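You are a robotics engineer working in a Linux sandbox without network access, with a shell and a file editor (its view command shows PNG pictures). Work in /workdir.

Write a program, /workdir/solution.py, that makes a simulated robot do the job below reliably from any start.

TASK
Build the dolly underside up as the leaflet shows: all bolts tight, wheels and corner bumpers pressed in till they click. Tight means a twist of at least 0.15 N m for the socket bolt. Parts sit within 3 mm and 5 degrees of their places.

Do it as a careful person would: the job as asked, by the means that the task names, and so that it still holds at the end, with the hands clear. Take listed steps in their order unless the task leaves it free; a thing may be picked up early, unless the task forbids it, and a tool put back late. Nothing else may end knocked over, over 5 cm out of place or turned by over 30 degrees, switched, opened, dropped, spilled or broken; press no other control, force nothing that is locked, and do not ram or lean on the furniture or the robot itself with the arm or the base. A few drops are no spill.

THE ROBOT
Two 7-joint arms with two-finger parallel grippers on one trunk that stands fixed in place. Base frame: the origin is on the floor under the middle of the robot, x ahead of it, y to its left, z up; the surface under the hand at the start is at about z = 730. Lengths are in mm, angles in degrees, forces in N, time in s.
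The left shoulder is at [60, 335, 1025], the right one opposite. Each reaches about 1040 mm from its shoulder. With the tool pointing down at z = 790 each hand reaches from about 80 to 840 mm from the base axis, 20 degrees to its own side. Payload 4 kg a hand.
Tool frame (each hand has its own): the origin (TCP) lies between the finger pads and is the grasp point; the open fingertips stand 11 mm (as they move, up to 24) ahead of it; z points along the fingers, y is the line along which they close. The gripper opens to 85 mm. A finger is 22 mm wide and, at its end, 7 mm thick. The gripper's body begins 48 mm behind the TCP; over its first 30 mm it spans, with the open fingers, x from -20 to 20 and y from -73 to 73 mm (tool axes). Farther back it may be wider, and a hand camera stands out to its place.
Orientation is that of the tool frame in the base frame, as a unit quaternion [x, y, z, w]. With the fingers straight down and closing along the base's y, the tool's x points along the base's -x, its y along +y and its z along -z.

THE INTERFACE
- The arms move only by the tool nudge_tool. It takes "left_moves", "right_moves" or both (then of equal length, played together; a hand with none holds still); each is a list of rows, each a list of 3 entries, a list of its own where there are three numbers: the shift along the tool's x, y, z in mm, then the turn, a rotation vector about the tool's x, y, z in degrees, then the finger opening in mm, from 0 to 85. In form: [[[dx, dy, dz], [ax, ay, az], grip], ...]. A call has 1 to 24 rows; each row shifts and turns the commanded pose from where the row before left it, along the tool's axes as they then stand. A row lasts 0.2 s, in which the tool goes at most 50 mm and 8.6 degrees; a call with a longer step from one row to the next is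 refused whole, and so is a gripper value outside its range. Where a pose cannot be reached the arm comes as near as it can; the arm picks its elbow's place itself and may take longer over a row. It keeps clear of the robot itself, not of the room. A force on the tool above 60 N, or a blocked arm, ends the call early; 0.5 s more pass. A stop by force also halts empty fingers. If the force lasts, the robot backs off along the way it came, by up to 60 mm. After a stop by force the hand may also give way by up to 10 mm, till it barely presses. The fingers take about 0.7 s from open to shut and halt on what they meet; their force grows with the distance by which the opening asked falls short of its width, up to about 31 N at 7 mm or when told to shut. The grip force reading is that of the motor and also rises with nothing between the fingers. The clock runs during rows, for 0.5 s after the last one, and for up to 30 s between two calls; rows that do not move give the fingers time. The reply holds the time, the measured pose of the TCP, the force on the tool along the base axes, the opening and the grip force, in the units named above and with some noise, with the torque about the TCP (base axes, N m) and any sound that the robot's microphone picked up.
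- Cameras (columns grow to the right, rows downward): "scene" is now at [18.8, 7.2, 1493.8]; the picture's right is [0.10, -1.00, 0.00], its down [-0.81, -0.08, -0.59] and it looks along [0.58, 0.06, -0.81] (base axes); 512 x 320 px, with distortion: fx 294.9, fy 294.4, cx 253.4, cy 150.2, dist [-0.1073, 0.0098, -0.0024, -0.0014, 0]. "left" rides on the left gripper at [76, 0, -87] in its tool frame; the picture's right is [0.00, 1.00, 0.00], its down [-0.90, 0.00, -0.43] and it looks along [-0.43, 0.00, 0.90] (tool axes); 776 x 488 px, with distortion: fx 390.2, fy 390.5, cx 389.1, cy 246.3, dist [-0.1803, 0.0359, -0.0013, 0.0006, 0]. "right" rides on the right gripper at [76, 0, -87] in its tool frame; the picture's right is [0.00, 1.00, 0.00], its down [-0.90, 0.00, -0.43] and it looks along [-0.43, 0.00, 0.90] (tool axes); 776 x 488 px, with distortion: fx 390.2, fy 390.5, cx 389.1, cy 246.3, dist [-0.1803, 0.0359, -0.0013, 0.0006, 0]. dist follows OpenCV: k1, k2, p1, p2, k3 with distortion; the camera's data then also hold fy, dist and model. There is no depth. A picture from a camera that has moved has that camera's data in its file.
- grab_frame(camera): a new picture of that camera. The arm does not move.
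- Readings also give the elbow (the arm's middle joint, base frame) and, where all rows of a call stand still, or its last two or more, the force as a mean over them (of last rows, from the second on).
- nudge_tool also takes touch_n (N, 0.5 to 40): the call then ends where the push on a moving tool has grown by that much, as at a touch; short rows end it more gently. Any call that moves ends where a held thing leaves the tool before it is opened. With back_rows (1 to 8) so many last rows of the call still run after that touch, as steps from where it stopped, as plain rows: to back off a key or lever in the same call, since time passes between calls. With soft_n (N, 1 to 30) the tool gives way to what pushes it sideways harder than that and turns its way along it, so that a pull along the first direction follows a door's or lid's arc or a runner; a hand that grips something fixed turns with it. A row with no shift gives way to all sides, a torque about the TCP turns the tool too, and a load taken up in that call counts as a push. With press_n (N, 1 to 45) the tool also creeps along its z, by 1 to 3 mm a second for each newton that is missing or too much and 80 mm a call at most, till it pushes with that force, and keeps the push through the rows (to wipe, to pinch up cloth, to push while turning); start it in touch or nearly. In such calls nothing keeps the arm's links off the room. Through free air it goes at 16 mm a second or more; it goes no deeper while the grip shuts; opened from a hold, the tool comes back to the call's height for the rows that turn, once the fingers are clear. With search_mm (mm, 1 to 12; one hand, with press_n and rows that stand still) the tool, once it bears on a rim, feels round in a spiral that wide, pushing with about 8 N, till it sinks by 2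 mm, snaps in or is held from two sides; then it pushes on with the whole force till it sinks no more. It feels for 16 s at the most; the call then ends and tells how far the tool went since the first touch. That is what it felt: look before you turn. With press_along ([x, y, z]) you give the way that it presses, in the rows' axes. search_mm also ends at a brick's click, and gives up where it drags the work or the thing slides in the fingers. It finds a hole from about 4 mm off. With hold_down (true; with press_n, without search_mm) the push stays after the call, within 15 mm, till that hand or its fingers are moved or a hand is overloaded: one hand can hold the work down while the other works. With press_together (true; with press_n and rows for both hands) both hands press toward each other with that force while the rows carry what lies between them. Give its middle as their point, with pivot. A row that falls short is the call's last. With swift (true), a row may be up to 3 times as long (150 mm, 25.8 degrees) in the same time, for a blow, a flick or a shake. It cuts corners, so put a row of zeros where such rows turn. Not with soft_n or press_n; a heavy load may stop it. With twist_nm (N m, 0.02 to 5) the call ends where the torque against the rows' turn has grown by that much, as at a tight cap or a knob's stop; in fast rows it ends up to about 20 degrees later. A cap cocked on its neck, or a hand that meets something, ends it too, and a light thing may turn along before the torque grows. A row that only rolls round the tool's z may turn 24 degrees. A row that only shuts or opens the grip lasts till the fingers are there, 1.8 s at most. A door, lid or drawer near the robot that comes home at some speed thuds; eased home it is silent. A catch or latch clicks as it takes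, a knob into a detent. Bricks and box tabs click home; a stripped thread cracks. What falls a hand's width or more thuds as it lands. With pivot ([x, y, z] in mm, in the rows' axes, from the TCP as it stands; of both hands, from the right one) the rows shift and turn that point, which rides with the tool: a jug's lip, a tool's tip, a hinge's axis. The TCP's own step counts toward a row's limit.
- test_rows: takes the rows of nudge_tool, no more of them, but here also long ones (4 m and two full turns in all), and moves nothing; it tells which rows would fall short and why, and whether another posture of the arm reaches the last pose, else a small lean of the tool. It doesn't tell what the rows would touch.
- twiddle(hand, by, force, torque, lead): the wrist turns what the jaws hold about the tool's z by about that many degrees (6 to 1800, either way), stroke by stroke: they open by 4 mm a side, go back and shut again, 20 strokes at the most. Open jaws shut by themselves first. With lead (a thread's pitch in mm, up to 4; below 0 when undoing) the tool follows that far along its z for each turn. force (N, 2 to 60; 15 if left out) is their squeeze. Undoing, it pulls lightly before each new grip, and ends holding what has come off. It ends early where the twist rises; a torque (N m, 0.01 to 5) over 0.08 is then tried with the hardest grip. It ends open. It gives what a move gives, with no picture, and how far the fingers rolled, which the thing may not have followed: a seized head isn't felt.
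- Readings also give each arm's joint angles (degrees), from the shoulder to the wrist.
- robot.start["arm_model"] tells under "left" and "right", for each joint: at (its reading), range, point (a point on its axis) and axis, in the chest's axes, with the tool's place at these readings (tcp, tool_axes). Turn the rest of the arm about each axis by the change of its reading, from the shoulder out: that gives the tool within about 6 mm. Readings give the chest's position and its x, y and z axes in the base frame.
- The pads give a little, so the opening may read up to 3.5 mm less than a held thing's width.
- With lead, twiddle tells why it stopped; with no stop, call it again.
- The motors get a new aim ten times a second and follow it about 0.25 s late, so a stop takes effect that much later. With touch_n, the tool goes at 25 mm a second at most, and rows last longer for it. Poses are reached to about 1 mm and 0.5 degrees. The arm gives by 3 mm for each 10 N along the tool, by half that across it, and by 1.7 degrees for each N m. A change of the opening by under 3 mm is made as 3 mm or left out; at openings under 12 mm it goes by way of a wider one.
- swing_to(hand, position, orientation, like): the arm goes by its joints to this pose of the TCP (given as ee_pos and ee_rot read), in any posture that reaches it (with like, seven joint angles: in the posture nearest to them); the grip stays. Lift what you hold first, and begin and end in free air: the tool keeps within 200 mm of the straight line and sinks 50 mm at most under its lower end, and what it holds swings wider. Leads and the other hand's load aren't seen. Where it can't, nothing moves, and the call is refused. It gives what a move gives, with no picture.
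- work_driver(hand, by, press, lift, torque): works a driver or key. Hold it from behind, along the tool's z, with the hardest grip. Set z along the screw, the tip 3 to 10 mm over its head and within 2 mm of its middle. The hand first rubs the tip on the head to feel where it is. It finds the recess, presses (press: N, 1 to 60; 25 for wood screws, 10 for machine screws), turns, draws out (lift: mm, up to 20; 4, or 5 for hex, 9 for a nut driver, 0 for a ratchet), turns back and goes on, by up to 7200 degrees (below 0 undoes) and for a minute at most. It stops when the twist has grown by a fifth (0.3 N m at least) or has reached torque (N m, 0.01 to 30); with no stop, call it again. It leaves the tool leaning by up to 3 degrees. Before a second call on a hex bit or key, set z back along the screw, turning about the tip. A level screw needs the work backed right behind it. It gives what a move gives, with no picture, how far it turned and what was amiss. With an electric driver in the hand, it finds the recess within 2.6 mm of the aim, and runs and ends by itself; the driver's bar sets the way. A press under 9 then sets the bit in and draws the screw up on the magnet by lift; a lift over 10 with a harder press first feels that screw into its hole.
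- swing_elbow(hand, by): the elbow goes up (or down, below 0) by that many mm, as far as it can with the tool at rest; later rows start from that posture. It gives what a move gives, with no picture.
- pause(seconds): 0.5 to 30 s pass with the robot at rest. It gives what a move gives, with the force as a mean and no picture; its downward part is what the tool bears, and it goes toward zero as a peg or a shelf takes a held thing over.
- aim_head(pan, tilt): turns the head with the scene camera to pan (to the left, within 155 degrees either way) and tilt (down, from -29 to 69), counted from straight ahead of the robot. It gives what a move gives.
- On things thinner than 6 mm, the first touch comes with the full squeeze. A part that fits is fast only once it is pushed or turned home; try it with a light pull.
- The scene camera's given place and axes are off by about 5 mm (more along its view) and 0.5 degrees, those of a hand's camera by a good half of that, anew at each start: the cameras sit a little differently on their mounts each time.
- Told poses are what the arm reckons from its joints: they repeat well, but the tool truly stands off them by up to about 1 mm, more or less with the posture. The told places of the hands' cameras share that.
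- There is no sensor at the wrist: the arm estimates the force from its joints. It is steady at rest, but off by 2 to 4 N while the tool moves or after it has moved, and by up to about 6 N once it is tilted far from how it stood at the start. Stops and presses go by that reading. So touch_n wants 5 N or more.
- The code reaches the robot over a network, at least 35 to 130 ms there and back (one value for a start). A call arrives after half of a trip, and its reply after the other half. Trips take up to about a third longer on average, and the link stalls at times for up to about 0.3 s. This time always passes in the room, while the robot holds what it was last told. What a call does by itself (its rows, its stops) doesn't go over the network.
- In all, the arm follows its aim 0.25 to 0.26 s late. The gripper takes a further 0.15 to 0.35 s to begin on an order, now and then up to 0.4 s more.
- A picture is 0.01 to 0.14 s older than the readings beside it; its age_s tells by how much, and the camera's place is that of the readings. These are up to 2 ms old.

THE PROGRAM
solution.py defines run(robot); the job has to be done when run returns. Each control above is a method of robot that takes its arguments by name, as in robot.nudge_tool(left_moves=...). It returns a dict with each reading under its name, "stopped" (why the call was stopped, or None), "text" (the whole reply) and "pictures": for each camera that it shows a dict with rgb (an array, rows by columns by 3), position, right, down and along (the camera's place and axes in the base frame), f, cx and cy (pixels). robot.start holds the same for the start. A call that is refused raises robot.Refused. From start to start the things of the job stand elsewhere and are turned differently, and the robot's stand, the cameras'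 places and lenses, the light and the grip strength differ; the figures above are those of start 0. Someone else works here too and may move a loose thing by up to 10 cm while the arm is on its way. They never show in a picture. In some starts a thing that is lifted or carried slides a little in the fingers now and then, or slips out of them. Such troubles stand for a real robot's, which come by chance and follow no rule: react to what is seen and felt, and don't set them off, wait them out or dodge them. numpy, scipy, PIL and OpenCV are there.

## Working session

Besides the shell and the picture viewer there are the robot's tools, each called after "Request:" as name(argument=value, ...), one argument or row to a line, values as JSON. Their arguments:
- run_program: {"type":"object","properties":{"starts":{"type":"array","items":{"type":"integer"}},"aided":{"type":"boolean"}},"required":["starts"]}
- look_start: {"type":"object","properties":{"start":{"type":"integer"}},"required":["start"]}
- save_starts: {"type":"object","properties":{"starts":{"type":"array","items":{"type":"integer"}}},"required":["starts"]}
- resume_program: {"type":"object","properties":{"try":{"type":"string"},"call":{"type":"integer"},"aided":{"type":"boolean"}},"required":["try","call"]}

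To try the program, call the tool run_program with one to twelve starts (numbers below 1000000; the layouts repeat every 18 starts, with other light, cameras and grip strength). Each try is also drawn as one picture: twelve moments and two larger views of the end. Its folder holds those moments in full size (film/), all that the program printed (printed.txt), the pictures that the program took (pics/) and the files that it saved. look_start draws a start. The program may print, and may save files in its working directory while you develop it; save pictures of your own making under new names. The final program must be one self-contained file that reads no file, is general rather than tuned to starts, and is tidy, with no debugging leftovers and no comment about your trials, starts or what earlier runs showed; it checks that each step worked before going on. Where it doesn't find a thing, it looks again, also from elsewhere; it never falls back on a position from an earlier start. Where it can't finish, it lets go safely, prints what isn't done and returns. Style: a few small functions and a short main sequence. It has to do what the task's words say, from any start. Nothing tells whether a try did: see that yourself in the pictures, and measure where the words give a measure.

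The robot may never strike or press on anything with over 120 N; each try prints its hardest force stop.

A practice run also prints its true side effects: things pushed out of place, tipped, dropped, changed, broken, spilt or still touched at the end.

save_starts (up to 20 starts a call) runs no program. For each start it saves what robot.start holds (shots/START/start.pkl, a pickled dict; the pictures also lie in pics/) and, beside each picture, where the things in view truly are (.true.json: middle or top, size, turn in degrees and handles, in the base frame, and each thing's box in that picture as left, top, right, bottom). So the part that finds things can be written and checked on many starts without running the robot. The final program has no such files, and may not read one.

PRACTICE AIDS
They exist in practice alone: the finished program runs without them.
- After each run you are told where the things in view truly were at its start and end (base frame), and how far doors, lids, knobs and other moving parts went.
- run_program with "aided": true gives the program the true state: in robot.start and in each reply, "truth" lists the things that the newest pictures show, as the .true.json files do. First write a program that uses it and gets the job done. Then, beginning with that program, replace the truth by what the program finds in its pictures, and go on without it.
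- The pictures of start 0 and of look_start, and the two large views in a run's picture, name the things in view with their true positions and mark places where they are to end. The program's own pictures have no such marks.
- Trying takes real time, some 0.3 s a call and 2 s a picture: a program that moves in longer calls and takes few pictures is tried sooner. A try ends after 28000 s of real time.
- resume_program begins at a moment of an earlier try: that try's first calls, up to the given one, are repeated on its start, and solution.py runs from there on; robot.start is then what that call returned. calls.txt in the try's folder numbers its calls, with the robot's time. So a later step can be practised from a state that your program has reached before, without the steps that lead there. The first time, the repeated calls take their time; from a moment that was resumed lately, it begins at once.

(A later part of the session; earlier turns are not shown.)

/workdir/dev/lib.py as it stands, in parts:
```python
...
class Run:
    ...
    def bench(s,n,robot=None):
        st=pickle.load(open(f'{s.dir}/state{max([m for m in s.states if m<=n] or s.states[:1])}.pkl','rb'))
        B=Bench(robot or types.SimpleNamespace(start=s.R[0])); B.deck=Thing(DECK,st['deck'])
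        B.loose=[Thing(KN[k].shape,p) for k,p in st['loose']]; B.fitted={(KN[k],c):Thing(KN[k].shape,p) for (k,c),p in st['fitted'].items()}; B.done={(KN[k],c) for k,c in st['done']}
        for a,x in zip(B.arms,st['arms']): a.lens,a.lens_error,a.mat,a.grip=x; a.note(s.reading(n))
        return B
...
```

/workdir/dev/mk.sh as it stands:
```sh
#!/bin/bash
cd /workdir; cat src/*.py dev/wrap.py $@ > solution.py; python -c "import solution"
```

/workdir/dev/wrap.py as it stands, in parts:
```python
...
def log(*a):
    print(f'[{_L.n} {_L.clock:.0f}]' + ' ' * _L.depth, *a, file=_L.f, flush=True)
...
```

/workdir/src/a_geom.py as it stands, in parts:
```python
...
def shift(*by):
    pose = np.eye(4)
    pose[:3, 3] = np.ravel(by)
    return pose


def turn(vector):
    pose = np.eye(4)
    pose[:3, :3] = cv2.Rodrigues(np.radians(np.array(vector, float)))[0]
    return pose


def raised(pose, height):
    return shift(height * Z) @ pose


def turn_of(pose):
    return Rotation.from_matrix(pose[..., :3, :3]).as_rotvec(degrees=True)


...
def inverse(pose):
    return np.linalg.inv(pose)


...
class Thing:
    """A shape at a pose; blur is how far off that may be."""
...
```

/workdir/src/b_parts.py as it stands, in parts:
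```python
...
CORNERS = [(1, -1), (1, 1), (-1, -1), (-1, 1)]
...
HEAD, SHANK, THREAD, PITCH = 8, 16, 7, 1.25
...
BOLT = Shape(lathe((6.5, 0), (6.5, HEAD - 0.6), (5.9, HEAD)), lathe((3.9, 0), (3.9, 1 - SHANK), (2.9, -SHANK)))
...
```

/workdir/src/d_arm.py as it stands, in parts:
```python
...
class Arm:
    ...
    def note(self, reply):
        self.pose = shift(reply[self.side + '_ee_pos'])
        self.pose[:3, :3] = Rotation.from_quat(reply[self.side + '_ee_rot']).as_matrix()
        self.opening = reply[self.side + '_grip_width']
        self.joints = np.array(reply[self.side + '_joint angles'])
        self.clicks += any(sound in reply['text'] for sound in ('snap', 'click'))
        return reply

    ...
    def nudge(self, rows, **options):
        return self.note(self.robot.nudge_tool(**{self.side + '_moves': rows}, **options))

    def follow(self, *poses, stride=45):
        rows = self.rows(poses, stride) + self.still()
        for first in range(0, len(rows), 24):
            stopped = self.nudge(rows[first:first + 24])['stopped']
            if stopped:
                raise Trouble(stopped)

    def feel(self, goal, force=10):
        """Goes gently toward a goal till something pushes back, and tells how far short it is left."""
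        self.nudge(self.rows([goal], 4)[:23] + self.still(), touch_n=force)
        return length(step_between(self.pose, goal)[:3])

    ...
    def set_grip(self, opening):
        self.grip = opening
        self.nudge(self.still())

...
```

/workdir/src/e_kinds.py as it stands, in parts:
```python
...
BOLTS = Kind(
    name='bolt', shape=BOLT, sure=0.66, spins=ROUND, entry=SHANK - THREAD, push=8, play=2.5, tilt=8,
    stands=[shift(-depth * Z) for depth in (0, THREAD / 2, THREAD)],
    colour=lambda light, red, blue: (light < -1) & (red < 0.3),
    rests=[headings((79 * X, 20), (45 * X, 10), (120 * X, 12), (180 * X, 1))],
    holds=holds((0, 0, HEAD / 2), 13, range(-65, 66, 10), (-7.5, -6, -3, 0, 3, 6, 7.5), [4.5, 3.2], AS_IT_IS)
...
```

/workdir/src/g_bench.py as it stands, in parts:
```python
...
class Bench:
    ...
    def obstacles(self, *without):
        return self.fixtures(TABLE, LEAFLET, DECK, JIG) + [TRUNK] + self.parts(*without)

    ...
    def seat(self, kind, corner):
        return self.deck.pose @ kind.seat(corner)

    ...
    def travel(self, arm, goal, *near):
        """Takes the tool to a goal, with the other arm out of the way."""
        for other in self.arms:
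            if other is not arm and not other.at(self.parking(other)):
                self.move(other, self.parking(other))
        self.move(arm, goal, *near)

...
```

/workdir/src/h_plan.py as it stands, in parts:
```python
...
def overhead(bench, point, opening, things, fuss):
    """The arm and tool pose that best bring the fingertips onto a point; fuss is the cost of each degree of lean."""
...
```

```bash
cd /workdir; cat src/i_steps.py; cat dev/wrap.py; cat dev/ed.py dev/lg.sh dev/tr.sh dev/resume.py
```

```text
# ---------------------------------------------------------------- handling the parts

TIGHT, SNAP = 0.25, 38


def look_over(bench, arm, tool, width, backs):
    """Pictures of what lies ahead of a tool pose: one from each (side, back) offset, raised as far as need be."""
    views, arm.grip = [], opening_for(width)
    for side, back in backs:
        back = min(back / -tool[2, 2], back + 50)
        poses = np.array([arm.in_reach(raised(tool @ shift(-10, y, -back), up)) for up in (0, 20, 50, 90) for y in (side, -side)])
        costs = awkwardness(arm, poses, width, bench.obstacles()) + np.arange(len(poses)) // 2
        if np.isfinite(costs.min()):
            bench.travel(arm, poses[costs.argmin()])
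            views.append(bench.look(arm))
    return views


def examine(bench, arm, kind, part, tool, width):
    """Looks at a loose part from close by, and corrects where it is known to lie."""
    views, deck = look_over(bench, arm, tool, width, [(45, 70), (0, 45)]), bench.deck.pose
    others, spot = bench.screens(part.middle, part), carry(inverse(deck), part.middle)
    found = [identify(kind, carry(deck, (*spot[:2], ground_level(spot))), deck, views, others)]
    if views:
        found.append(recognise(kind, part.pose, deck, views, others))
    sureness, seen = max(found, key=lambda entry: entry[0])
    if sureness < kind.sure:
        raise Trouble(f'the {kind.name} is not where it was')
    part.pose = seen.pose


def choose(bench, kind, seats):
    """A plan for the handiest part of a kind: to its seat if possible, else to a better place on the mat."""
    parts = [part for part in bench.loose if part.shape is kind.shape]
    parts = [part for part in parts if ground_level(carry(inverse(bench.deck.pose), part.middle)) == 0] or parts
    plan = cheapest(plan_carry(bench, bench.arms, kind, part, seats) for part in parts)
    for part in parts:
        if not plan:
            arm, tool = overhead(bench, part.middle + 50 * Z, 40, bench.obstacles(part), 0)
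            examine(bench, arm, kind, part, raised(tool, -45), 40)
            plan = plan_carry(bench, bench.arms, kind, part, seats) or plan_relay(bench, kind, part, seats)
    if not plan:
        raise Trouble(f'no {kind.name} can be got at')
    return plan


def pick(bench, plan):
    arm = plan.arm
    arm.grip = opening_for(plan.hold.width)
    bench.travel(arm, lifted(plan.grasp, 40), plan.part)
    if arm.feel(lifted(plan.grasp, 10)) > 4 or arm.feel(plan.grasp) > 3:
        raise Trouble('the fingers met something on the way down')
    miss = (inverse(arm.pose) @ plan.grasp)[:3, 3] * (1, 0, 1)
    arm.set_grip(0)
    if arm.opening < 4:
        raise Trouble('the fingers closed on nothing')
    bench.loose.remove(plan.part)
    arm.load = Thing(plan.part.shape, shift(miss) @ plan.hold.pose)
    if arm.feel(raised(arm.pose, 20), 20) > 6 or arm.opening < 4:
        raise Trouble('the part did not come up')


def let_go(arm):
    arm.set_grip(min(opening_for(arm.opening + 1), 85))
    arm.load = None
    arm.follow(lifted(arm.pose, 40))


def lay_down(bench, arm, target):
    release = target @ inverse(arm.load.pose)
    bench.travel(arm, raised(release, 30))
    arm.feel(release, 8)
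    bench.loose.append(Thing(arm.load.shape, arm.pose @ arm.load.pose))
    let_go(arm)


def fetch(bench, kind, corner):
    """Gets a part of that kind into a hand, held so that it can be put into its seat."""
    seats = spun(kind, bench.seat(kind, corner))
    for _ in range(6):
        draft = choose(bench, kind, seats)
        examine(bench, draft.arm, kind, draft.part, draft.grasp, draft.hold.width)
        plan = plan_carry(bench, [draft.arm], kind, draft.part, spun(kind, draft.target), 4)
        if plan:
            pick(bench, plan)
            if length(plan.target[:3, 3] - seats[0, :3, 3]) < 1:
                return plan
            lay_down(bench, plan.arm, plan.target)
    raise Trouble(f'no {kind.name} could be picked up')


def take_aim(bench, plan, kind):
    """From a look just above the seat, the tool pose that puts the part into it."""
    arm, deck = plan.arm, bench.deck.pose
    for _ in range(3):
        hover = raised(plan.target @ inverse(arm.load.pose), kind.entry + 12)
        bench.travel(arm, hover)
        view = bench.look(arm)
        if abs(arm.opening - plan.hold.width) > 3.5:
            raise Trouble(f'the {kind.name} is not held as it should be')
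        squash = np.diag([1, arm.opening / 36 if kind is BUMPERS else 1, 1, 1])
        held, match = locate(kind.shape, arm.pose @ arm.load.pose @ squash, [view], (2.5, 0.5, 2.5, 1.5, 8, 1.5), axes=arm.pose)
        held = held @ inverse(squash)
        if match < 0.3:
            raise Trouble(f'the {kind.name} is not seen in the hand')
        arm.load.pose = inverse(arm.pose) @ held
        others = [Thing(thing.shape, thing.pose, 0) for thing in bench.screens(held[:3, 3])] + [Thing(kind.shape, held)]
        seen, _ = locate(DECK, deck, [view], (1.5, 1.5, 0.5, 0.2, 0.2, 0.3), others)
        release = seen @ inverse(deck) @ plan.target @ inverse(arm.load.pose)
        if arm.at(raised(release, kind.entry + 12)):
            return release
    raise Trouble(f'the {kind.name} keeps shifting in the hand')


def put_in(bench, plan, kind, corner):
    """Lowers the part into its seat, feeling round for it if need be."""
    arm = plan.arm
    for search in (3, 5):
        release = take_aim(bench, plan, kind)
        arm.follow(raised(release, kind.entry + 8))
        arm.feel(raised(release, kind.entry + 2))
        for options in ({}, {'search_mm': search}):
            arm.press(kind.push, **options)
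            if kind is FORKS:
                arm.press(kind.push, *[shift(point) @ arm.pose for point in ring(2.5, 0, corners=12)], arm.pose)
            if arm.pose[2, 3] - release[2, 3] < kind.play and arm.opening > 4:
                bench.fitted[kind, corner] = Thing(kind.shape, bench.seat(kind, corner))
                return let_go(arm)
        arm.follow(raised(arm.pose, 15))
    raise Trouble(f'the {kind.name} does not go in')


def press_on(bench, part, force):
    """Presses on a part with shut fingers, and tells how far above its place it then stands."""
    top = np.r_[part.middle[:2], carry(part.pose, part.shape.corners)[:, 2].max()]
    arm, tool = overhead(bench, top, 0, bench.obstacles(part), 0.3)
    arm.grip = 0
    bench.travel(arm, raised(tool, 25))
    arm.feel(raised(tool, 5))
    arm.press(force)
    proud = arm.pose[2, 3] - tool[2, 3]
    arm.follow(raised(tool, 25))
    return proud


def tighten(bench, corner):
    """Turns a bolt that stands in its hole till its head is down and takes the full twist."""
    bolt = bench.fitted[BOLTS, corner]
    plate = bench.seat(BOLTS, corner)[:3, 3] - THREAD * Z
    arm, tool = overhead(bench, plate + 3 * Z, 13, bench.obstacles(bolt), 3)
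    for _ in range(7):
        seen = bench.seated(BOLTS, corner, look_over(bench, arm, tool, 13, [(40, 45), (0, 25)]))
        if seen is None:
            raise Trouble('the bolt is not in its hole')
        left = np.clip(seen[2, 3] - plate[2], 0, THREAD)
        grip = shift(*(carry(seen, HEAD / 2 * Z) - plate)[:2], min(left, 4) - 1) @ tool
        bench.travel(arm, raised(grip, 20), bolt)
        if arm.feel(raised(grip, 8)) > 4 or arm.feel(grip) > 3:
            raise Trouble('the fingers do not get round the bolt')
        reply = arm.note(bench.robot.twiddle(hand=arm.side, by=1800, force=20, torque=TIGHT, lead=PITCH))
        arm.grip = opening_for(13)
        arm.follow(raised(arm.pose, 25))
        if 'torque' in (reply['stopped'] or ''):
            bolt.pose = raised(bench.seat(BOLTS, corner), -THREAD)
            if press_on(bench, bolt, 8) < 2:
                return
    raise Trouble('the bolt does not get tight')


def click_home(bench, kind, corner, clicks):
    """Presses a part till it is heard to click, or stands at its place under the hardest push."""
    for force in (SNAP, 45):
        if bench.clicks() > clicks:
            return
        proud = press_on(bench, bench.fitted[kind, corner], force)
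    if bench.clicks() == clicks and abs(proud) > 2.5:
        raise Trouble(f'the {kind.name} does not click home')


def install(bench, kind, corner):
    """Brings one part to its seat, makes it fast, and checks it."""
    clicks = bench.clicks()
    if (kind, corner) not in bench.fitted:
        plan = fetch(bench, kind, corner)
        clicks = bench.clicks()
        put_in(bench, plan, kind, corner)
        if kind is not BOLTS and bench.clicks() == clicks:
            views = look_over(bench, plan.arm, raised(plan.arm.pose, -40), plan.hold.width, [(0, 45), (45, 70)])
            if bench.seated(kind, corner, views) is None:
                raise Trouble(f'the {kind.name} is not in its seat')
    if kind is BOLTS:
        tighten(bench, corner)
    elif kind is not FORKS:
        click_home(bench, kind, corner, clicks)
    bench.done.add((kind, corner))


def free_hands(bench):
    """Lays down whatever a hand still holds, and takes both hands away."""
    for arm in bench.arms:
        if arm.load and arm.opening > 4:
            kind = next(kind for kind in KINDS if kind.shape is arm.load.shape)
            part = Thing(kind.shape, arm.pose @ arm.load.pose)
            places = np.concatenate([spun(kind, place) for place in resting_places(bench, kind, part)])
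            targets, _ = easiest(arm, [Hold(arm.load.pose, arm.opening, 0)], places, bench.obstacles())
            lay_down(bench, arm, targets[0])
        elif not arm.at(bench.parking(arm)):
            let_go(arm)
    for arm in bench.arms:
        bench.move(arm, bench.parking(arm))


def recover(bench, kind, corner, jitter):
    """After a failed step: empties the hands, and finds out anew what lies where."""
    free_hands(bench)
    views = bench.survey(jitter)
    if bench.seated(kind, corner, nearest_views(views, bench.seat(kind, corner)[:3, 3])) is None:
        bench.fitted.pop((kind, corner), None)
    else:
        bench.fitted[kind, corner] = Thing(kind.shape, bench.seat(kind, corner))
    bench.take_stock(views)


def build(bench):
    for kind, corner in itertools.product(KINDS, CORNERS):
        for attempt in range(6):
            try:
                if attempt:
                    recover(bench, kind, corner, 25 * (attempt % 3 - 1))
                install(bench, kind, corner)
                break
            except Trouble as trouble:
                print(f'{kind.name} at corner {corner}: {trouble}')
        else:
            return


def run(robot):
    bench = Bench(robot)
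    try:
        bench.set_up()
        build(bench)
        free_hands(bench)
    except Trouble as trouble:
        print('Stopped:', trouble)
    undone = [f'{kind.name} at corner {corner}' for kind in KINDS for corner in CORNERS if (kind, corner) not in bench.done]
    print('Not done: ' + ', '.join(undone) if undone else 'The dolly is built.')


# ======== development wrapper
import pickle, time, os, traceback, types
np.set_printoptions(precision=1, suppress=True, linewidth=200)
_L = types.SimpleNamespace(f=None, n=0, clock=0, depth=0, bench=None, rec=None)
def log(*a):
    print(f'[{_L.n} {_L.clock:.0f}]' + ' ' * _L.depth, *a, file=_L.f, flush=True)
def _p(T): return f'{T[:3,3]}'
class Spy:
    def __init__(s, robot): s.r, s.start, s.Refused = robot, robot.start, robot.Refused
    def __getattr__(s, name):
        def call(**k):
            _L.n += 1
            try: d = getattr(s.r, name)(**k)
            except s.Refused as e:
                log('REFUSED', name, e)
                if _L.rec: pickle.dump((name, k, str(e)), _L.rec); _L.rec.flush()
                raise
            if _L.rec:
                c = dict(d); c['pictures'] = {a: {x: y for x, y in b.items() if x != 'rgb'} for a, b in d.get('pictures', {}).items()}
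                pickle.dump((name, k, c), _L.rec); _L.rec.flush()
            _L.clock = d.get('clock', _L.clock)
            side = k.get('hand') or ('left' if 'left_moves' in k else 'right')
            skip = ('clock', 'left_', 'right_', 'left joints', 'right joints', 'chest', 'head pan')
            extra = ' | '.join(l for l in d['text'].split('\n') if l and not l.startswith(skip)).replace('the commanded pose now lies on the row\'s line, as far along as the tool got', '')
            if name == 'test_rows':
                if 'fall short' in d['text']: log('test_rows', d['text'][:200].replace('\n', ' '))
            elif name != 'grab_frame' and (extra or name != 'nudge_tool' or 'press_n' in k):
                log(name, side, {a: b for a, b in k.items() if a in ('press_n', 'search_mm', 'touch_n', 'by')}, d[side + '_ee_pos'], 'F', d[side + '_wrist_force'], 'w', d[side + '_grip_width'], extra)
            return d
        return call
def _nm(x):
    if isinstance(x, Kind): return x.name
    if isinstance(x, Arm): return x.side
    if isinstance(x, Plan): return f'Plan({x.arm.side} {x.cost:.1f} at {x.part.middle} tilt {angle(x.grasp[:3,2],-Z):.0f}>{angle((x.target@inverse(x.hold.pose))[:3,2],-Z):.0f} w{x.hold.width} hold {x.hold.pose[:3,3]} to {_p(x.target)})'
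    if isinstance(x, Thing): return f'{x.middle}/{angle(x.pose[:3,2],Z):.0f}'
    if isinstance(x, np.ndarray): return _p(x) if x.shape == (4, 4) else ''
    if isinstance(x, (float, np.floating)): return f'{x:.2f}'
    if isinstance(x, tuple): return '(' + ','.join(map(_nm, x)) + ')'
    return str(x) if isinstance(x, (int, bool, str, type(None), np.bool_)) else ''
def _trace(owner, name, enter=True):
    f = owner[name] if isinstance(owner, dict) else getattr(owner, name)
    def g(*a, **k):
        if name == 'install': _dump(a[0])
        if enter: log('>', name, *filter(None, map(_nm, a)))
        _L.depth += 1
        try: r = f(*a, **k)
        except Trouble as t:
            if not getattr(t, 'told', 0): log('TROUBLE', t); t.told = 1
            raise
        finally: _L.depth -= 1
        if name == 'examine': log('<', name, _nm(a[3]))
        elif name == 'take_stock': log('stock', ' '.join(next(k.name[:2] for k in KINDS if k.shape is p.shape) + _nm(p) for p in a[0].loose))
        elif name == 'pick': log('<', name, 'w', a[1].arm.opening, 'miss', a[1].arm.load.pose[:3,3] - a[1].hold.pose[:3,3])
        elif name == 'seated':
            m, p = max(_L.fits, key=lambda e: e[0]); log('< seated', a[1].name, r is not None, len(a[3]), f'{m:.2f}', step_between(a[0].seat(a[1], a[2]), p), ' '.join(f'{m:.2f}' for m, _ in _L.fits)); _L.fits = []
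        elif name == 'calibrate': log('<', name, _nm(r), step_between(np.eye(4), a[0].lens_error))
        elif r is not None or not enter: log('<', name, _nm(r))
        return r
    if isinstance(owner, dict): owner[name] = g
    else: setattr(owner, name, g)
for _n in 'install examine pick lay_down put_in tighten click_home recover press_on take_aim'.split():
    if _n in globals(): _trace(globals(), _n)
for _n in 'choose calibrate identify'.split(): _trace(globals(), _n, False)
for _n in 'take_stock seated'.split(): _trace(Bench, _n, False)
_locate = locate
def locate(shape, pose, views, slack, others=(), axes=np.eye(4)):
    p, m = _locate(shape, pose, views, slack, others, axes)
    if slack[0] == 2: _L.fits = getattr(_L, 'fits', []) + [(m, p)]
    if slack[0] in (1.5, 2.5): log('locate', {FORK: 'fork', BOLT: 'bolt', WHEEL: 'wheel', BUMPER: 'bumper', DECK: 'deck'}[shape], f'{m:.2f}', step_between(inverse(axes) @ pose @ shift(shape.middle), inverse(axes) @ p @ shift(shape.middle)))
    return p, m
def _dump(b):
    _L.bench = b; nm = lambda t: next(k.name for k in KINDS if k.shape is t.shape)
    if _L.rec: pickle.dump(dict(deck=b.deck.pose, loose=[(nm(t), t.pose) for t in b.loose], fitted={(k.name, c): t.pose for (k, c), t in b.fitted.items()},
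        done={(k.name, c) for k, c in b.done}, arms=[(a.lens, a.lens_error, a.mat, a.grip) for a in b.arms], start=b.robot.start if _L.n < 90 else None), open(f'state{_L.n}.pkl', 'wb'))
_run = run
def run(robot):
    _L.f = open('log.txt', 'w'); _L.rec = open('rec.pkl', 'wb'); pickle.dump(robot.start, _L.rec)
    t = time.time()
    try: _run(Spy(robot))
    except Exception: traceback.print_exc(file=_L.f); _L.f.flush(); print(traceback.format_exc()[-600:])
    print(f'clock {_L.clock:.0f} calls {_L.n} cpu {time.process_time():.0f} real {time.time()-t:.0f}')
import re
def sub(f,a,b):
    f='/workdir/src/'+f; import glob; f=glob.glob(f+'*')[0]
    s=open(f).read(); assert s.count(a)==1,(f,a,s.count(a)); open(f,'w').write(s.replace(a,b))
def redef(f,name,new):
    """replace a top-level function or a method"""
    import glob; f=glob.glob('/workdir/src/'+f+'*')[0]; s=open(f).read()
    m=re.search(r'^( *)def '+name+r'\(',s,re.M); assert m,name
    ind=len(m[1]); e=re.search(r'\n+(?= {0,%d}\S)|\n*\Z'%ind,s[m.end():])
    open(f,'w').write(s[:m.start()]+new.strip('\n')+s[m.end()+e.start():])
#!/bin/bash
# lg.sh RUN lo hi : filtered log between call numbers
awk -v lo=${2:-0} -v hi=${3:-99999} '{n=substr($1,2)+0; if ($1 !~ /^\[/ || (n>=lo && n<=hi)) print}' /workdir/runs/$1/log.txt | grep -vE "identify|> (pick|put_in|take_aim|examine|press_on|click_home|tighten)|< click_home|< take_aim" | sed -E 's/nudge_tool //; s/the (left|right) tool went since the first touch/went/; s/stopped in row [0-9]+ \((left|right) hand\)/stop/; s/  +/ /g; s/\[ /[/g' | cut -c1-${W:-200}
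#!/bin/bash
# tr.sh RUNPREFIX [lines]: what led up to each trouble
for d in /workdir/runs/$1*; do r=$(basename $d); echo "== $r"; W=${W:-170} /workdir/dev/lg.sh $r | grep -vE "stock|> recover" | grep -B${2:-5} -E "TROUBLE|Traceback" | head -${3:-60}; done
# resume.py RUN CALL [extra.py]: builds a solution.py that takes up the state of a recorded try
import sys,pickle,glob,base64,os,numpy as np
sys.path.insert(0,'/workdir/dev'); from rec import load
run,n=sys.argv[1],int(sys.argv[2]); R=load(run); d=f'/workdir/runs/{run}'
m=max(k for k in (int(f.split('state')[-1][:-4]) for f in glob.glob(d+'/state*.pkl')) if k<=n)
st=pickle.load(open(f'{d}/state{m}.pkl','rb')); st['start']={k:v for k,v in R[0].items() if k!='truth'}
for p in st['start']['pictures'].values(): p['rgb']=np.zeros((8,8,3),np.uint8)
open('/workdir/dev/_res.py','w').write(f'''
import base64
_ST=pickle.loads(base64.b64decode({base64.b64encode(pickle.dumps(st))!r}))
_spy=Spy.__init__
def _init(s,robot): _spy(s,robot); s.now=robot.start; s.start=_ST['start']
Spy.__init__=_init
def _restore(B):
    KN={{k.name:k for k in KINDS}}; B.deck=Thing(DECK,_ST['deck'])
    B.loose=[Thing(KN[k].shape,p) for k,p in _ST['loose']]; B.fitted={{(KN[k],c):Thing(KN[k].shape,p) for (k,c),p in _ST['fitted'].items()}}; B.done={{(KN[k],c) for k,c in _ST['done']}}
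    now=B.robot.pause(seconds=0.5)
    for a,x in zip(B.arms,_ST['arms']): a.lens,a.lens_error,a.mat,_=x; a.note(now); a.grip=min(a.opening,85)
Bench.set_up=_restore
_install=install
def install(bench,kind,corner):
    if (kind,corner) not in bench.done: _install(bench,kind,corner)
''')
os.system('/workdir/dev/mk.sh dev/_res.py '+' '.join(sys.argv[3:])); print('state',m)
```

Request:
resume_program(
  try="015_start2",
  call=252,
)

```text
start 2: the program ran to its end; ended at 672 s after 124 calls; force stops 0; side effects: none; picture: runs/016_start2/film.png
truly, at the start (base frame, mm): castor fork middle [523.0, 422.0, 764.0], turned -118.0 degrees; castor fork middle [825.0, 530.0, 764.0], turned 111.0 degrees; castor fork middle [698.0, 366.0, 764.0], turned -96.0 degrees; castor fork middle [790.0, 335.0, 764.0], turned 31.0 degrees; socket bolt middle [545.0, 27.0, 747.0], turned 3.0 degrees; castor wheel middle [482.0, 198.0, 759.0], turned -37.0 degrees; corner bumper middle [508.0, -237.0, 750.0], turned -20.0 degrees; socket bolt middle [634.0, -140.0, 747.0], turned 100.0 degrees; castor wheel middle [722.0, 561.0, 749.0], turned 98.0 degrees; corner bumper middle [485.0, -70.0, 750.0], turned 148.0 degrees; socket bolt middle [532.0, -144.0, 747.0], turned 164.0 degrees; castor wheel middle [588.0, 328.0, 759.0], turned 72.0 degrees; corner bumper middle [607.0, -196.0, 750.0], turned -144.0 degrees; socket bolt middle [541.0, 157.0, 747.0], turned 75.0 degrees; castor wheel middle [548.0, 519.0, 759.0], turned -14.0 degrees; corner bumper middle [494.0, -295.0, 750.0], turned 10.0 degrees
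truly, at the end (base frame, mm): castor fork middle [743.0, 186.0, 777.0], turned -91.0 degrees; castor fork middle [627.0, 186.0, 777.0], turned -90.0 degrees; castor fork middle [743.0, 14.0, 777.0], turned 90.0 degrees; castor fork middle [627.0, 14.0, 777.0], turned 90.0 degrees; castor wheel middle [482.0, 198.0, 759.0], turned -37.0 degrees; corner bumper middle [508.0, -237.0, 750.0], turned -20.0 degrees; socket bolt middle [634.0, -140.0, 747.0], turned 100.0 degrees; castor wheel middle [722.0, 562.0, 748.0], turned 97.0 degrees; corner bumper middle [485.0, -70.0, 750.0], turned 148.0 degrees; socket bolt middle [532.0, -144.0, 747.0], turned 164.0 degrees; castor wheel middle [588.0, 328.0, 759.0], turned 72.0 degrees; corner bumper middle [607.0, -196.0, 750.0], turned -144.0 degrees; socket bolt middle [743.0, 41.0, 756.0], turned 101.0 degrees; castor wheel middle [548.0, 519.0, 759.0], turned -14.0 degrees; corner bumper middle [494.0, -295.0, 750.0], turned 10.0 degrees
Not done: bolt at corner (1, -1), bolt at corner (1, 1), bolt at corner (-1, -1), bolt at corner (-1, 1), wheel at corner (1, -1), wheel at corner (1, 1), wheel at corner (-1, -1), wheel at corner (-1, 1), bumper at corner (1, -1), bumper at corner (1, 1), bumper at corner (-1, -1), bumper at corner (-1, 1)
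clock 672 calls 124 cpu 2 real 246
```

```bash
cd /workdir; cat runs/016_start2/log.txt | cut -c1-260 | grep -v "^.*nudge_tool" ; dev/lg.sh 015_start2 225 262
```

```text
[1 512] pause right {} [401.7, -500.5, 1032.0] F [0.9, -0.9, -0.2] w 85.2 
[6 518] dz 0 roll -40 [741.2  41.7 788.1] [-0.6, 0.1, -0.9] [-0.06, -0.26, 0.13]
[13 526] -0.25 13.2 788.2; -0.12 12.7 788.2; -0.04 12.5 788.4; -0.18 11.5 788.4; -0.25 12.5 788.5; -0.25 12.7 788.6; 32.4
[20 535] dz 0 roll 50 [740.6  41.9 787.9] [-1.3, 0.0, -0.8] [0.03, -0.25, 0.15]
[27 545] -0.13 11.5 788.1; -0.37 12.5 788.1; -0.33 12.7 788.1; -0.15 13.2 788.2; -0.17 12.7 788.2; -0.09 12.5 788.1; 32.7
[34 558] dz -1 roll -40 [741.1  41.2 786.8] [0.0, -0.4, -1.3] [0.04, -0.14, 0.17]
[41 566] -0.22 13.2 786.9; -0.13 13.2 787.0; -0.08 12.5 787.1; -0.12 11.5 787.3; -0.35 12.5 787.2; -0.34 13.2 787.2; 33.1
[48 574] dz -1 roll 50 [741.4  41.6 787.2] [-0.6, 0.1, -1.9] [-0.02, -0.24, 0.2]
[55 582] -0.18 11.5 787.3; -0.36 12.5 787.3; -0.28 12.7 787.3; -0.25 13.2 787.2; -0.12 12.7 787.3; 0.01 12.7 787.2; 33.3
[62 594] dz -2 roll -40 [740.5  41.5 785.8] [-2.3, 0.9, -0.6] [-0.27, -0.55, 0.24]
[69 602] -0.35 13.2 786.2; -0.11 13.2 786.4; 0.02 12.5 786.9; -0.17 11.5 787.2; -0.3 12.5 787.3; -0.32 12.7 787.1; 32.8
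[76 611] dz -2 roll 50 [740.9  41.5 785.7] [-0.5, 0.1, -1.0] [-0.09, -0.33, 0.33]
[83 619] -0.01 11.5 786.4; -0.24 12.0 786.6; -0.42 12.7 786.5; -0.33 13.2 786.4; -0.16 13.2 786.2; -0.13 12.7 786.4; 32.7
[90 631] dz -3 roll -40 [740.9  41.4 785.1] [-1.2, 0.2, -0.7] [0.0, -0.3, 0.42]
[97 640] -0.3 13.2 785.5; -0.26 13.2 785.5; -0.06 12.7 785.6; -0.05 12.0 786.1; -0.35 12.5 786.6; -0.32 12.7 786.4; 32.7
[104 648] dz -3 roll 50 [741.7  41.2 785.3] [-1.4, -0.2, -1.0] [0.09, -0.39, 0.29]
[111 656] -0.06 12.0 785.5; -0.23 12.0 786.2; -0.27 12.7 786.2; -0.35 13.2 786.1; -0.25 13.2 786.2; -0.13 12.7 786.2; 33.1
[118 664] air -0.3 -0.33 -0.26 -0.23
[228 380] < seated bolt True 2 0.81 [0.8 -0.7 -2.7 -0.3 0.1 -0.4] 0.80 0.81 0.53
[233 443] twiddle left {'by': 1800} [742.1, 41.4, 789.2] F [-1.4, 0.0, -0.3] w 18.7 fingers rolled: 800.0 | strokes: 5
[240 449] < seated bolt True 2 0.76 [0.3 -1.2 -4.5 0.4 -0.3 -0.2] 0.40 0.76 0.75
[245 505] twiddle left {'by': 1800} [740.9, 41.0, 792.1] F [-1.5, -1.0, 0.4] w 0.0 fingers rolled: 402.0 | strokes: 4 | stopped: the grip shut on nothing
[252 510] < seated bolt True 2 0.90 [0.3 -1. -6.3 0.3 -0. 0.1] 0.42 0.87 0.90
[257 576] twiddle left {'by': 1800} [741.7, 41.8, 788.6] F [-0.9, 1.2, -2.2] w 18.7 fingers rolled: 621.0 | strokes: 6
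```

```bash
cd /workdir; for r in runs/015_*; do echo == $r; grep -h "twiddle" $r/log.txt | sed -E "s/twiddle //; s/\{'by': 1800\}//; s/F \[[^]]*\]//" | cut -c1-200; done
```

```text
== runs/015_start0
[345 580]   left  [643.2, -8.9, 787.2]  w 19.4 fingers rolled: 820.0 | strokes: 6
[357 651]   left  [643.2, -8.8, 788.9]  w 18.7 fingers rolled: 820.0 | strokes: 6
[369 724]   left  [643.1, -8.8, 787.0]  w 20.5 fingers rolled: 558.0 | strokes: 7 | stopped: the twist at the wrist rose to the torque asked for
== runs/015_start1
[331 558]   left  [742.8, 41.3, 787.7]  w 20.8 fingers rolled: 980.0 | strokes: 6
[343 641]   left  [742.5, 41.4, 788.2]  w 18.8 fingers rolled: 980.0 | strokes: 6
[355 689]   left  [742.2, 41.2, 788.1]  w 20.4 fingers rolled: 222.0 | strokes: 4 | stopped: the twist at the wrist rose to the torque asked for
[397 831]   left  [743.4, 159.4, 787.1]  w 19.6 fingers rolled: 960.0 | strokes: 6
[409 913]   left  [744.0, 160.0, 787.7]  w 18.4 fingers rolled: 960.0 | strokes: 6
[421 960]   left  [743.0, 159.2, 787.1]  w 18.8 fingers rolled: 253.0 | strokes: 4 | stopped: the twist at the wrist rose to the torque asked for
[459 1076]   left  [627.1, 40.2, 788.8]  w 19.6 fingers rolled: 820.0 | strokes: 6
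[471 1148]   left  [627.2, 40.3, 789.2]  w 18.8 fingers rolled: 820.0 | strokes: 6
[483 1220]   left  [627.4, 40.0, 786.7]  w 19.9 fingers rolled: 576.0 | strokes: 7 | stopped: the twist at the wrist rose to the torque asked for
[526 1360]   left  [626.8, 158.2, 788.1]  w 19.6 fingers rolled: 980.0 | strokes: 6
[538 1443]   left  [626.2, 158.0, 787.7]  w 18.4 fingers rolled: 980.0 | strokes: 6
[550 1482]   left  [626.6, 158.4, 787.0]  w 19.9 fingers rolled: 232.0 | strokes: 4 | stopped: the twist at the wrist rose to the torque asked for
== runs/015_start11
[207 359]   right  [543.8, 40.8, 786.2]  w 20.9 fingers rolled: 810.0 | strokes: 6
[219 428]   right  [544.2, 40.6, 789.2]  w 18.7 fingers rolled: 810.0 | strokes: 6
[231 503]   right  [543.7, 40.9, 787.2]  w 20.9 fingers rolled: 647.0 | strokes: 7
[243 573]   right  [543.6, 40.7, 787.8]  w 19.7 fingers rolled: 398.0 | strokes: 8
[255 646]   right  [543.8, 40.0, 788.3]  w 18.5 fingers rolled: 341.0 | strokes: 8 | stopped: the twist at the wrist rose to the torque asked for
[355 838]   left  [542.9, 158.8, 788.4]  w 19.7 fingers rolled: 840.0 | strokes: 6
[367 910]   left  [542.7, 159.1, 788.8]  w 18.7 fingers rolled: 840.0 | strokes: 6
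[379 980]   left  [542.7, 159.1, 788.3]  w 18.5 fingers rolled: 492.0 | strokes: 7 | stopped: the twist at the wrist rose to the torque asked for
[416 1092]   left  [426.8, 40.1, 788.2]  w 19.7 fingers rolled: 850.0 | strokes: 6
[428 1164]   left  [426.8, 40.5, 788.5]  w 20.9 fingers rolled: 850.0 | strokes: 6
[440 1235]   left  [426.5, 40.5, 787.5]  w 18.5 fingers rolled: 502.0 | strokes: 7 | stopped: the twist at the wrist rose to the torque asked for
[551 1446]   right  [427.8, 159.3, 787.5]  w 20.9 fingers rolled: 970.0 | strokes: 6
[564 1524]   right  [427.5, 158.9, 787.7]  w 18.7 fingers rolled: 970.0 | strokes: 6
[577 1564]   right  [427.5, 158.7, 787.3]  w 18.5 fingers rolled: 213.0 | strokes: 4 | stopped: the twist at the wrist rose to the torque asked for
== runs/015_start16
[267 440]   right  [543.1, 42.2, 788.3]  w 19.7 fingers rolled: 810.0 | strokes: 6
[279 511]   right  [543.4, 42.0, 785.8]  w 19.7 fingers rolled: 810.0 | strokes: 6
[291 574]   right  [544.0, 41.4, 787.5]  w 20.4 fingers rolled: 541.0 | strokes: 6 | stopped: the twist at the wrist rose to the torque asked for
[331 697]   left  [542.1, 158.4, 789.3]  w 19.7 fingers rolled: 820.0 | strokes: 6
[343 778]   left  [542.2, 158.6, 793.6]  w 0.0 fingers rolled: 781.0 | strokes: 6 | stopped: the grip shut on nothing
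[355 850]   left  [542.6, 159.7, 788.8]  w 19.7 fingers rolled: 551.0 | strokes: 6 | stopped: the twist at the wrist rose to the torque asked for
[394 966]   right  [427.7, 41.6, 787.6]  w 19.7 fingers rolled: 990.0 | strokes: 6
[407 1046]   right  [426.8, 40.7, 788.2]  w 18.4 fingers rolled: 990.0 | strokes: 6
[420 1080]   right  [427.1, 41.5, 787.5]  w 20.4 fingers rolled: 187.0 | strokes: 3 | stopped: the twist at the wrist rose to the torque asked for
[462 1229]   right  [427.4, 160.5, 787.7]  w 19.7 fingers rolled: 970.0 | strokes: 6
[474 1298]   right  [427.0, 160.0, 789.1]  w 18.4 fingers rolled: 790.0 | strokes: 5
[486 1349]   right  [427.4, 159.7, 787.3]  w 19.7 fingers rolled: 392.0 | strokes: 4 | stopped: the twist at the wrist rose to the torque asked for
== runs/015_start2
[221 374]   left  [742.8, 41.2, 788.0]  w 20.9 fingers rolled: 980.0 | strokes: 6
[233 443]   left  [742.1, 41.4, 789.2]  w 18.7 fingers rolled: 800.0 | strokes: 5
[245 505]   left  [740.9, 41.0, 792.1]  w 0.0 fingers rolled: 402.0 | strokes: 4 | stopped: the grip shut on nothing
[257 576]   left  [741.7, 41.8, 788.6]  w 18.7 fingers rolled: 621.0 | strokes: 6
[269 645]   left  [740.3, 41.8, 791.6]  w 0.0 fingers rolled: 231.0 | strokes: 7 | stopped: the grip shut on nothing
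[281 715]   left  [741.5, 40.4, 788.1]  w 18.7 fingers rolled: 441.0 | strokes: 7
[293 790]   left  [741.0, 41.7, 787.7]  w 18.7 fingers rolled: 353.0 | strokes: 9
[357 932]   left  [741.1, 41.2, 788.6]  w 18.7 fingers rolled: 780.0 | strokes: 5
[369 986]   left  [740.8, 41.4, 788.1]  w 18.7 fingers rolled: 356.0 | strokes: 4 | stopped: the twist at the wrist rose to the torque asked for
[411 1124]   left  [743.2, 158.8, 788.5]  w 19.7 fingers rolled: 960.0 | strokes: 6
[423 1206]   left  [742.5, 158.5, 787.8]  w 18.5 fingers rolled: 960.0 | strokes: 6
[435 1260]   left  [742.4, 158.8, 787.0]  w 18.5 fingers rolled: 252.0 | strokes: 5 | stopped: the twist at the wrist rose to the torque asked for
[500 1424]   left  [627.0, 40.6, 788.4]  w 19.7 fingers rolled: 830.0 | strokes: 6
[512 1494]   left  [626.8, 40.7, 789.3]  w 20.4 fingers rolled: 820.0 | strokes: 6
[524 1575]   left  [627.0, 40.7, 787.8]  w 20.4 fingers rolled: 584.0 | strokes: 9
[536 1623]   left  [627.0, 41.0, 786.9]  w 19.7 fingers rolled: 71.0 | strokes: 5 | stopped: the twist at the wrist rose to the torque asked for
[601 1777]   left  [626.3, 158.9, 787.2]  w 19.7 fingers rolled: 810.0 | strokes: 6
[613 1847]   left  [626.9, 158.2, 789.0]  w 20.4 fingers rolled: 810.0 | strokes: 6
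[625 1920]   left  [626.5, 158.8, 787.8]  w 20.4 fingers rolled: 591.0 | strokes: 7 | stopped: the twist at the wrist rose to the torque asked for
== runs/015_start6
[198 369]   right  [692.5, -59.0, 787.3]  w 20.8 fingers rolled: 970.0 | strokes: 6
[211 447]   right  [692.7, -58.3, 787.8]  w 20.4 fingers rolled: 980.0 | strokes: 6
[224 491]   right  [692.8, -58.7, 787.3]  w 20.8 fingers rolled: 273.0 | strokes: 4 | stopped: the twist at the wrist rose to the torque asked for
[265 618]   left  [693.9, 59.2, 787.6]  w 19.5 fingers rolled: 970.0 | strokes: 6
[278 696]   left  [693.9, 59.1, 787.8]  w 18.5 fingers rolled: 970.0 | strokes: 6
[291 729]   left  [693.6, 59.6, 787.0]  w 18.9 fingers rolled: 214.0 | strokes: 3 | stopped: the twist at the wrist rose to the torque asked for
[328 839]   left  [576.8, -59.3, 787.3]  w 19.5 fingers rolled: 830.0 | strokes: 6
[340 910]   left  [577.9, -60.1, 789.2]  w 20.4 fingers rolled: 830.0 | strokes: 6
[352 979]   left  [577.3, -59.7, 787.2]  w 18.5 fingers rolled: 482.0 | strokes: 7 | stopped: the twist at the wrist rose to the torque asked for
[472 1212]   right  [576.6, 58.8, 787.2]  w 19.5 fingers rolled: 970.0 | strokes: 6
[485 1290]   right  [576.7, 58.4, 789.0]  w 20.4 fingers rolled: 960.0 | strokes: 6
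[498 1340]   right  [577.7, 58.2, 787.4]  w 18.5 fingers rolled: 262.0 | strokes: 5 | stopped: the twist at the wrist rose to the torque asked for
```

```bash
cd /workdir; cat > dev/x1.py <<'E'
def build(bench):
    c=CORNERS[0]; bolt=bench.fitted[BOLTS,c]=Thing(BOLT,raised(bench.seat(BOLTS,c),-THREAD))
    plate=bench.seat(BOLTS,c)[:3,3]-THREAD*Z
    arm,tool=overhead(bench,plate+3*Z,13,bench.obstacles(bolt),3)
    tool=shift(.3,-.9,0)@tool
    def down(dz,roll):
        grip=raised(tool,dz)@turn(roll*Z)
        arm.grip=20; bench.travel(arm,raised(grip,20),bolt); arm.feel(raised(grip,8)); arm.feel(grip)
    for tw in (0.2,0.25,0.3,0.35,0.4):
      for roll in (-40,-10):
        down(-2,roll); arm.set_grip(0); p=arm.pose; w=arm.opening
        d=arm.nudge([[[0,0,0],[0,0,4],0]]*20,twist_nm=tw)
        log('TW',tw,roll,'turned',turn_of(inverse(p)@arm.pose)[2],w,arm.opening,d['left_torque'])
        arm.set_grip(20); arm.follow(raised(arm.pose,20))
    for tw in (0.05,0.1,0.15):
        arm.set_grip(0); p=arm.pose
        d=arm.nudge([[[0,0,0],[0,0,4],0]]*10,twist_nm=tw)
        log('AIR',tw,'turned',turn_of(inverse(p)@arm.pose)[2],d['left_torque'])
    for tq,lead in ((.25,1.25),(.25,None),(.2,1.25),(.2,None),(.25,1.25),(.25,None)):
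        down(-2,0)
        r=arm.note(bench.robot.twiddle(hand=arm.side,by=200,force=30,torque=tq,**({'lead':lead} if lead else {})))
        log('TQ',tq,lead)
        arm.grip=20; arm.follow(raised(arm.pose,20))
E
python dev/resume.py 015_start2 252 dev/x1.py
```

```text
state 190
```

Request:
resume_program(
  try="015_start2",
  call=252,
)

```text
start 2: the program ran to its end; ended at 937 s after 129 calls; force stops 0; side effects: none; picture: runs/017_start2/film.png
truly, at the start (base frame, mm): castor fork middle [523.0, 422.0, 764.0], turned -118.0 degrees; castor fork middle [825.0, 530.0, 764.0], turned 111.0 degrees; castor fork middle [698.0, 366.0, 764.0], turned -96.0 degrees; castor fork middle [790.0, 335.0, 764.0], turned 31.0 degrees; socket bolt middle [545.0, 27.0, 747.0], turned 3.0 degrees; castor wheel middle [482.0, 198.0, 759.0], turned -37.0 degrees; corner bumper middle [508.0, -237.0, 750.0], turned -20.0 degrees; socket bolt middle [634.0, -140.0, 747.0], turned 100.0 degrees; castor wheel middle [722.0, 561.0, 749.0], turned 98.0 degrees; corner bumper middle [485.0, -70.0, 750.0], turned 148.0 degrees; socket bolt middle [532.0, -144.0, 747.0], turned 164.0 degrees; castor wheel middle [588.0, 328.0, 759.0], turned 72.0 degrees; corner bumper middle [607.0, -196.0, 750.0], turned -144.0 degrees; socket bolt middle [541.0, 157.0, 747.0], turned 75.0 degrees; castor wheel middle [548.0, 519.0, 759.0], turned -14.0 degrees; corner bumper middle [494.0, -295.0, 750.0], turned 10.0 degrees
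truly, at the end (base frame, mm): castor fork middle [743.0, 186.0, 777.0], turned -91.0 degrees; castor fork middle [628.0, 186.0, 777.0], turned -90.0 degrees; castor fork middle [743.0, 14.0, 777.0], turned 89.0 degrees; castor fork middle [627.0, 15.0, 777.0], turned 90.0 degrees; castor wheel middle [482.0, 198.0, 759.0], turned -37.0 degrees; corner bumper middle [508.0, -237.0, 750.0], turned -20.0 degrees; socket bolt middle [634.0, -140.0, 747.0], turned 100.0 degrees; castor wheel middle [722.0, 563.0, 748.0], turned 97.0 degrees; corner bumper middle [485.0, -70.0, 750.0], turned 148.0 degrees; socket bolt middle [532.0, -144.0, 747.0], turned 164.0 degrees; castor wheel middle [588.0, 328.0, 759.0], turned 72.0 degrees; corner bumper middle [607.0, -196.0, 750.0], turned -144.0 degrees; socket bolt middle [742.0, 41.0, 756.0], turned 96.0 degrees; castor wheel middle [548.0, 519.0, 759.0], turned -14.0 degrees; corner bumper middle [494.0, -295.0, 750.0], turned 10.0 degrees
Not done: bolt at corner (1, -1), bolt at corner (1, 1), bolt at corner (-1, -1), bolt at corner (-1, 1), wheel at corner (1, -1), wheel at corner (1, 1), wheel at corner (-1, -1), wheel at corner (-1, 1), bumper at corner (1, -1), bumper at corner (1, 1), bumper at corner (-1, -1), bumper at corner (-1, 1)
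clock 937 calls 129 cpu 1 real 706
```

```bash
cd /workdir; cat runs/017_start2/log.txt | cut -c1-260 
```

```text
[1 512] pause right {} [401.7, -500.7, 1032.0] F [0.9, -0.9, -0.1] w 85.2 
[7 523] TW 0.2 -40 turned 80.35632250887511 13.2 13.2 [-0.06, -0.43, 0.12]
[15 534] nudge_tool left {} [741.3, 41.5, 786.8] F [0.8, 0.0, -1.2] w 12.0 stopped in row 5 (left hand): the torque grew by the amount asked; the commanded pose is now the measured one
[15 534] TW 0.2 -10 turned 13.128901908255884 12.5 12.0 [-0.19, -0.25, 0.16]
[23 548] TW 0.25 -40 turned 80.15301440893813 13.2 13.2 [-0.03, -0.25, 0.1]
[31 561] nudge_tool left {} [741.3, 40.9, 787.3] F [0.4, -1.2, -1.1] w 12.0 stopped in row 6 (left hand): the torque grew by the amount asked; the commanded pose is now the measured one
[31 561] TW 0.25 -10 turned 14.762285963717257 12.5 12.0 [0.13, -0.31, 0.22]
[39 576] TW 0.3 -40 turned 79.99210013040185 12.7 13.2 [-0.08, -0.21, -0.04]
[47 590] nudge_tool left {} [740.3, 41.1, 786.9] F [-1.5, -0.4, -0.1] w 12.0 stopped in row 20 (left hand): the torque grew by the amount asked; the commanded pose is now the measured one
[47 590] TW 0.3 -10 turned 79.23071619858312 12.7 12.0 [0.02, -0.49, 0.42]
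[55 606] TW 0.35 -40 turned 80.05857905238794 12.7 13.2 [0.0, -0.17, 0.23]
[63 619] nudge_tool left {} [740.9, 41.2, 787.2] F [-0.4, -0.5, -0.1] w 12.0 stopped in row 6 (left hand): the torque grew by the amount asked; the commanded pose is now the measured one
[63 619] TW 0.35 -10 turned 16.35469118615489 12.7 12.0 [-0.04, -0.28, 0.2]
[71 631] TW 0.4 -40 turned 80.16270716140401 12.7 13.2 [0.13, -0.14, 0.24]
[79 646] TW 0.4 -10 turned 79.75928741897273 12.7 12.0 [0.11, -0.42, 0.28]
[83 652] nudge_tool left {} [740.8, 42.1, 806.4] F [-0.5, 0.1, 0.0] w 0.0 stopped in row 4 (left hand): the torque grew by the amount asked; the commanded pose is now the measured one
[83 652] AIR 0.05 turned 7.231753780544311 [-0.03, -0.16, 0.13]
[85 654] nudge_tool left {} [740.5, 40.9, 805.5] F [-0.9, -0.5, -0.3] w 0.0 stopped in row 4 (left hand): the torque grew by the amount asked; the commanded pose is now the measured one
[85 654] AIR 0.1 turned 9.077412245871392 [0.09, -0.26, 0.25]
[87 657] nudge_tool left {} [740.8, 41.8, 804.9] F [-0.8, -0.3, -1.7] w 0.0 left hand out of reach, approached as far as the arm can: row 6 (row 6: joint 7 at its end (1 is at the shoulder); short by 0.0 mm and 3.0 degrees)
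[87 657] AIR 0.15 turned 17.965535537025012 [-0.07, -0.15, 0.14]
[92 718] twiddle left {'by': 200} [740.8, 41.3, 788.2] F [-1.2, -0.9, -2.3] w 19.2 fingers rolled: 200.0 | strokes: 7
[92 718] TQ 0.25 1.25
[98 777] twiddle left {'by': 200} [741.2, 41.6, 788.9] F [-1.6, -0.3, -1.1] w 19.2 fingers rolled: 200.0 | strokes: 7
[98 777] TQ 0.25 None
[104 794] twiddle left {'by': 200} [741.1, 41.2, 787.3] F [-1.4, 1.1, -1.0] w 18.7 fingers rolled: 2.0 | strokes: 2 | stopped: the twist at the wrist rose to the torque asked for
[104 794] TQ 0.2 1.25
[110 812] twiddle left {'by': 200} [741.0, 41.2, 787.4] F [-1.5, -0.4, -1.3] w 18.7 fingers rolled: 2.0 | strokes: 2 | stopped: the twist at the wrist rose to the torque asked for
[110 812] TQ 0.2 None
[116 876] twiddle left {'by': 200} [740.5, 41.6, 788.6] F [0.2, 0.1, -1.4] w 18.7 fingers rolled: 200.0 | strokes: 8
[116 876] TQ 0.25 1.25
[122 928] twiddle left {'by': 200} [740.9, 42.0, 787.4] F [-1.4, 0.2, -1.7] w 18.7 fingers rolled: 200.0 | strokes: 7
[122 928] TQ 0.25 None
```

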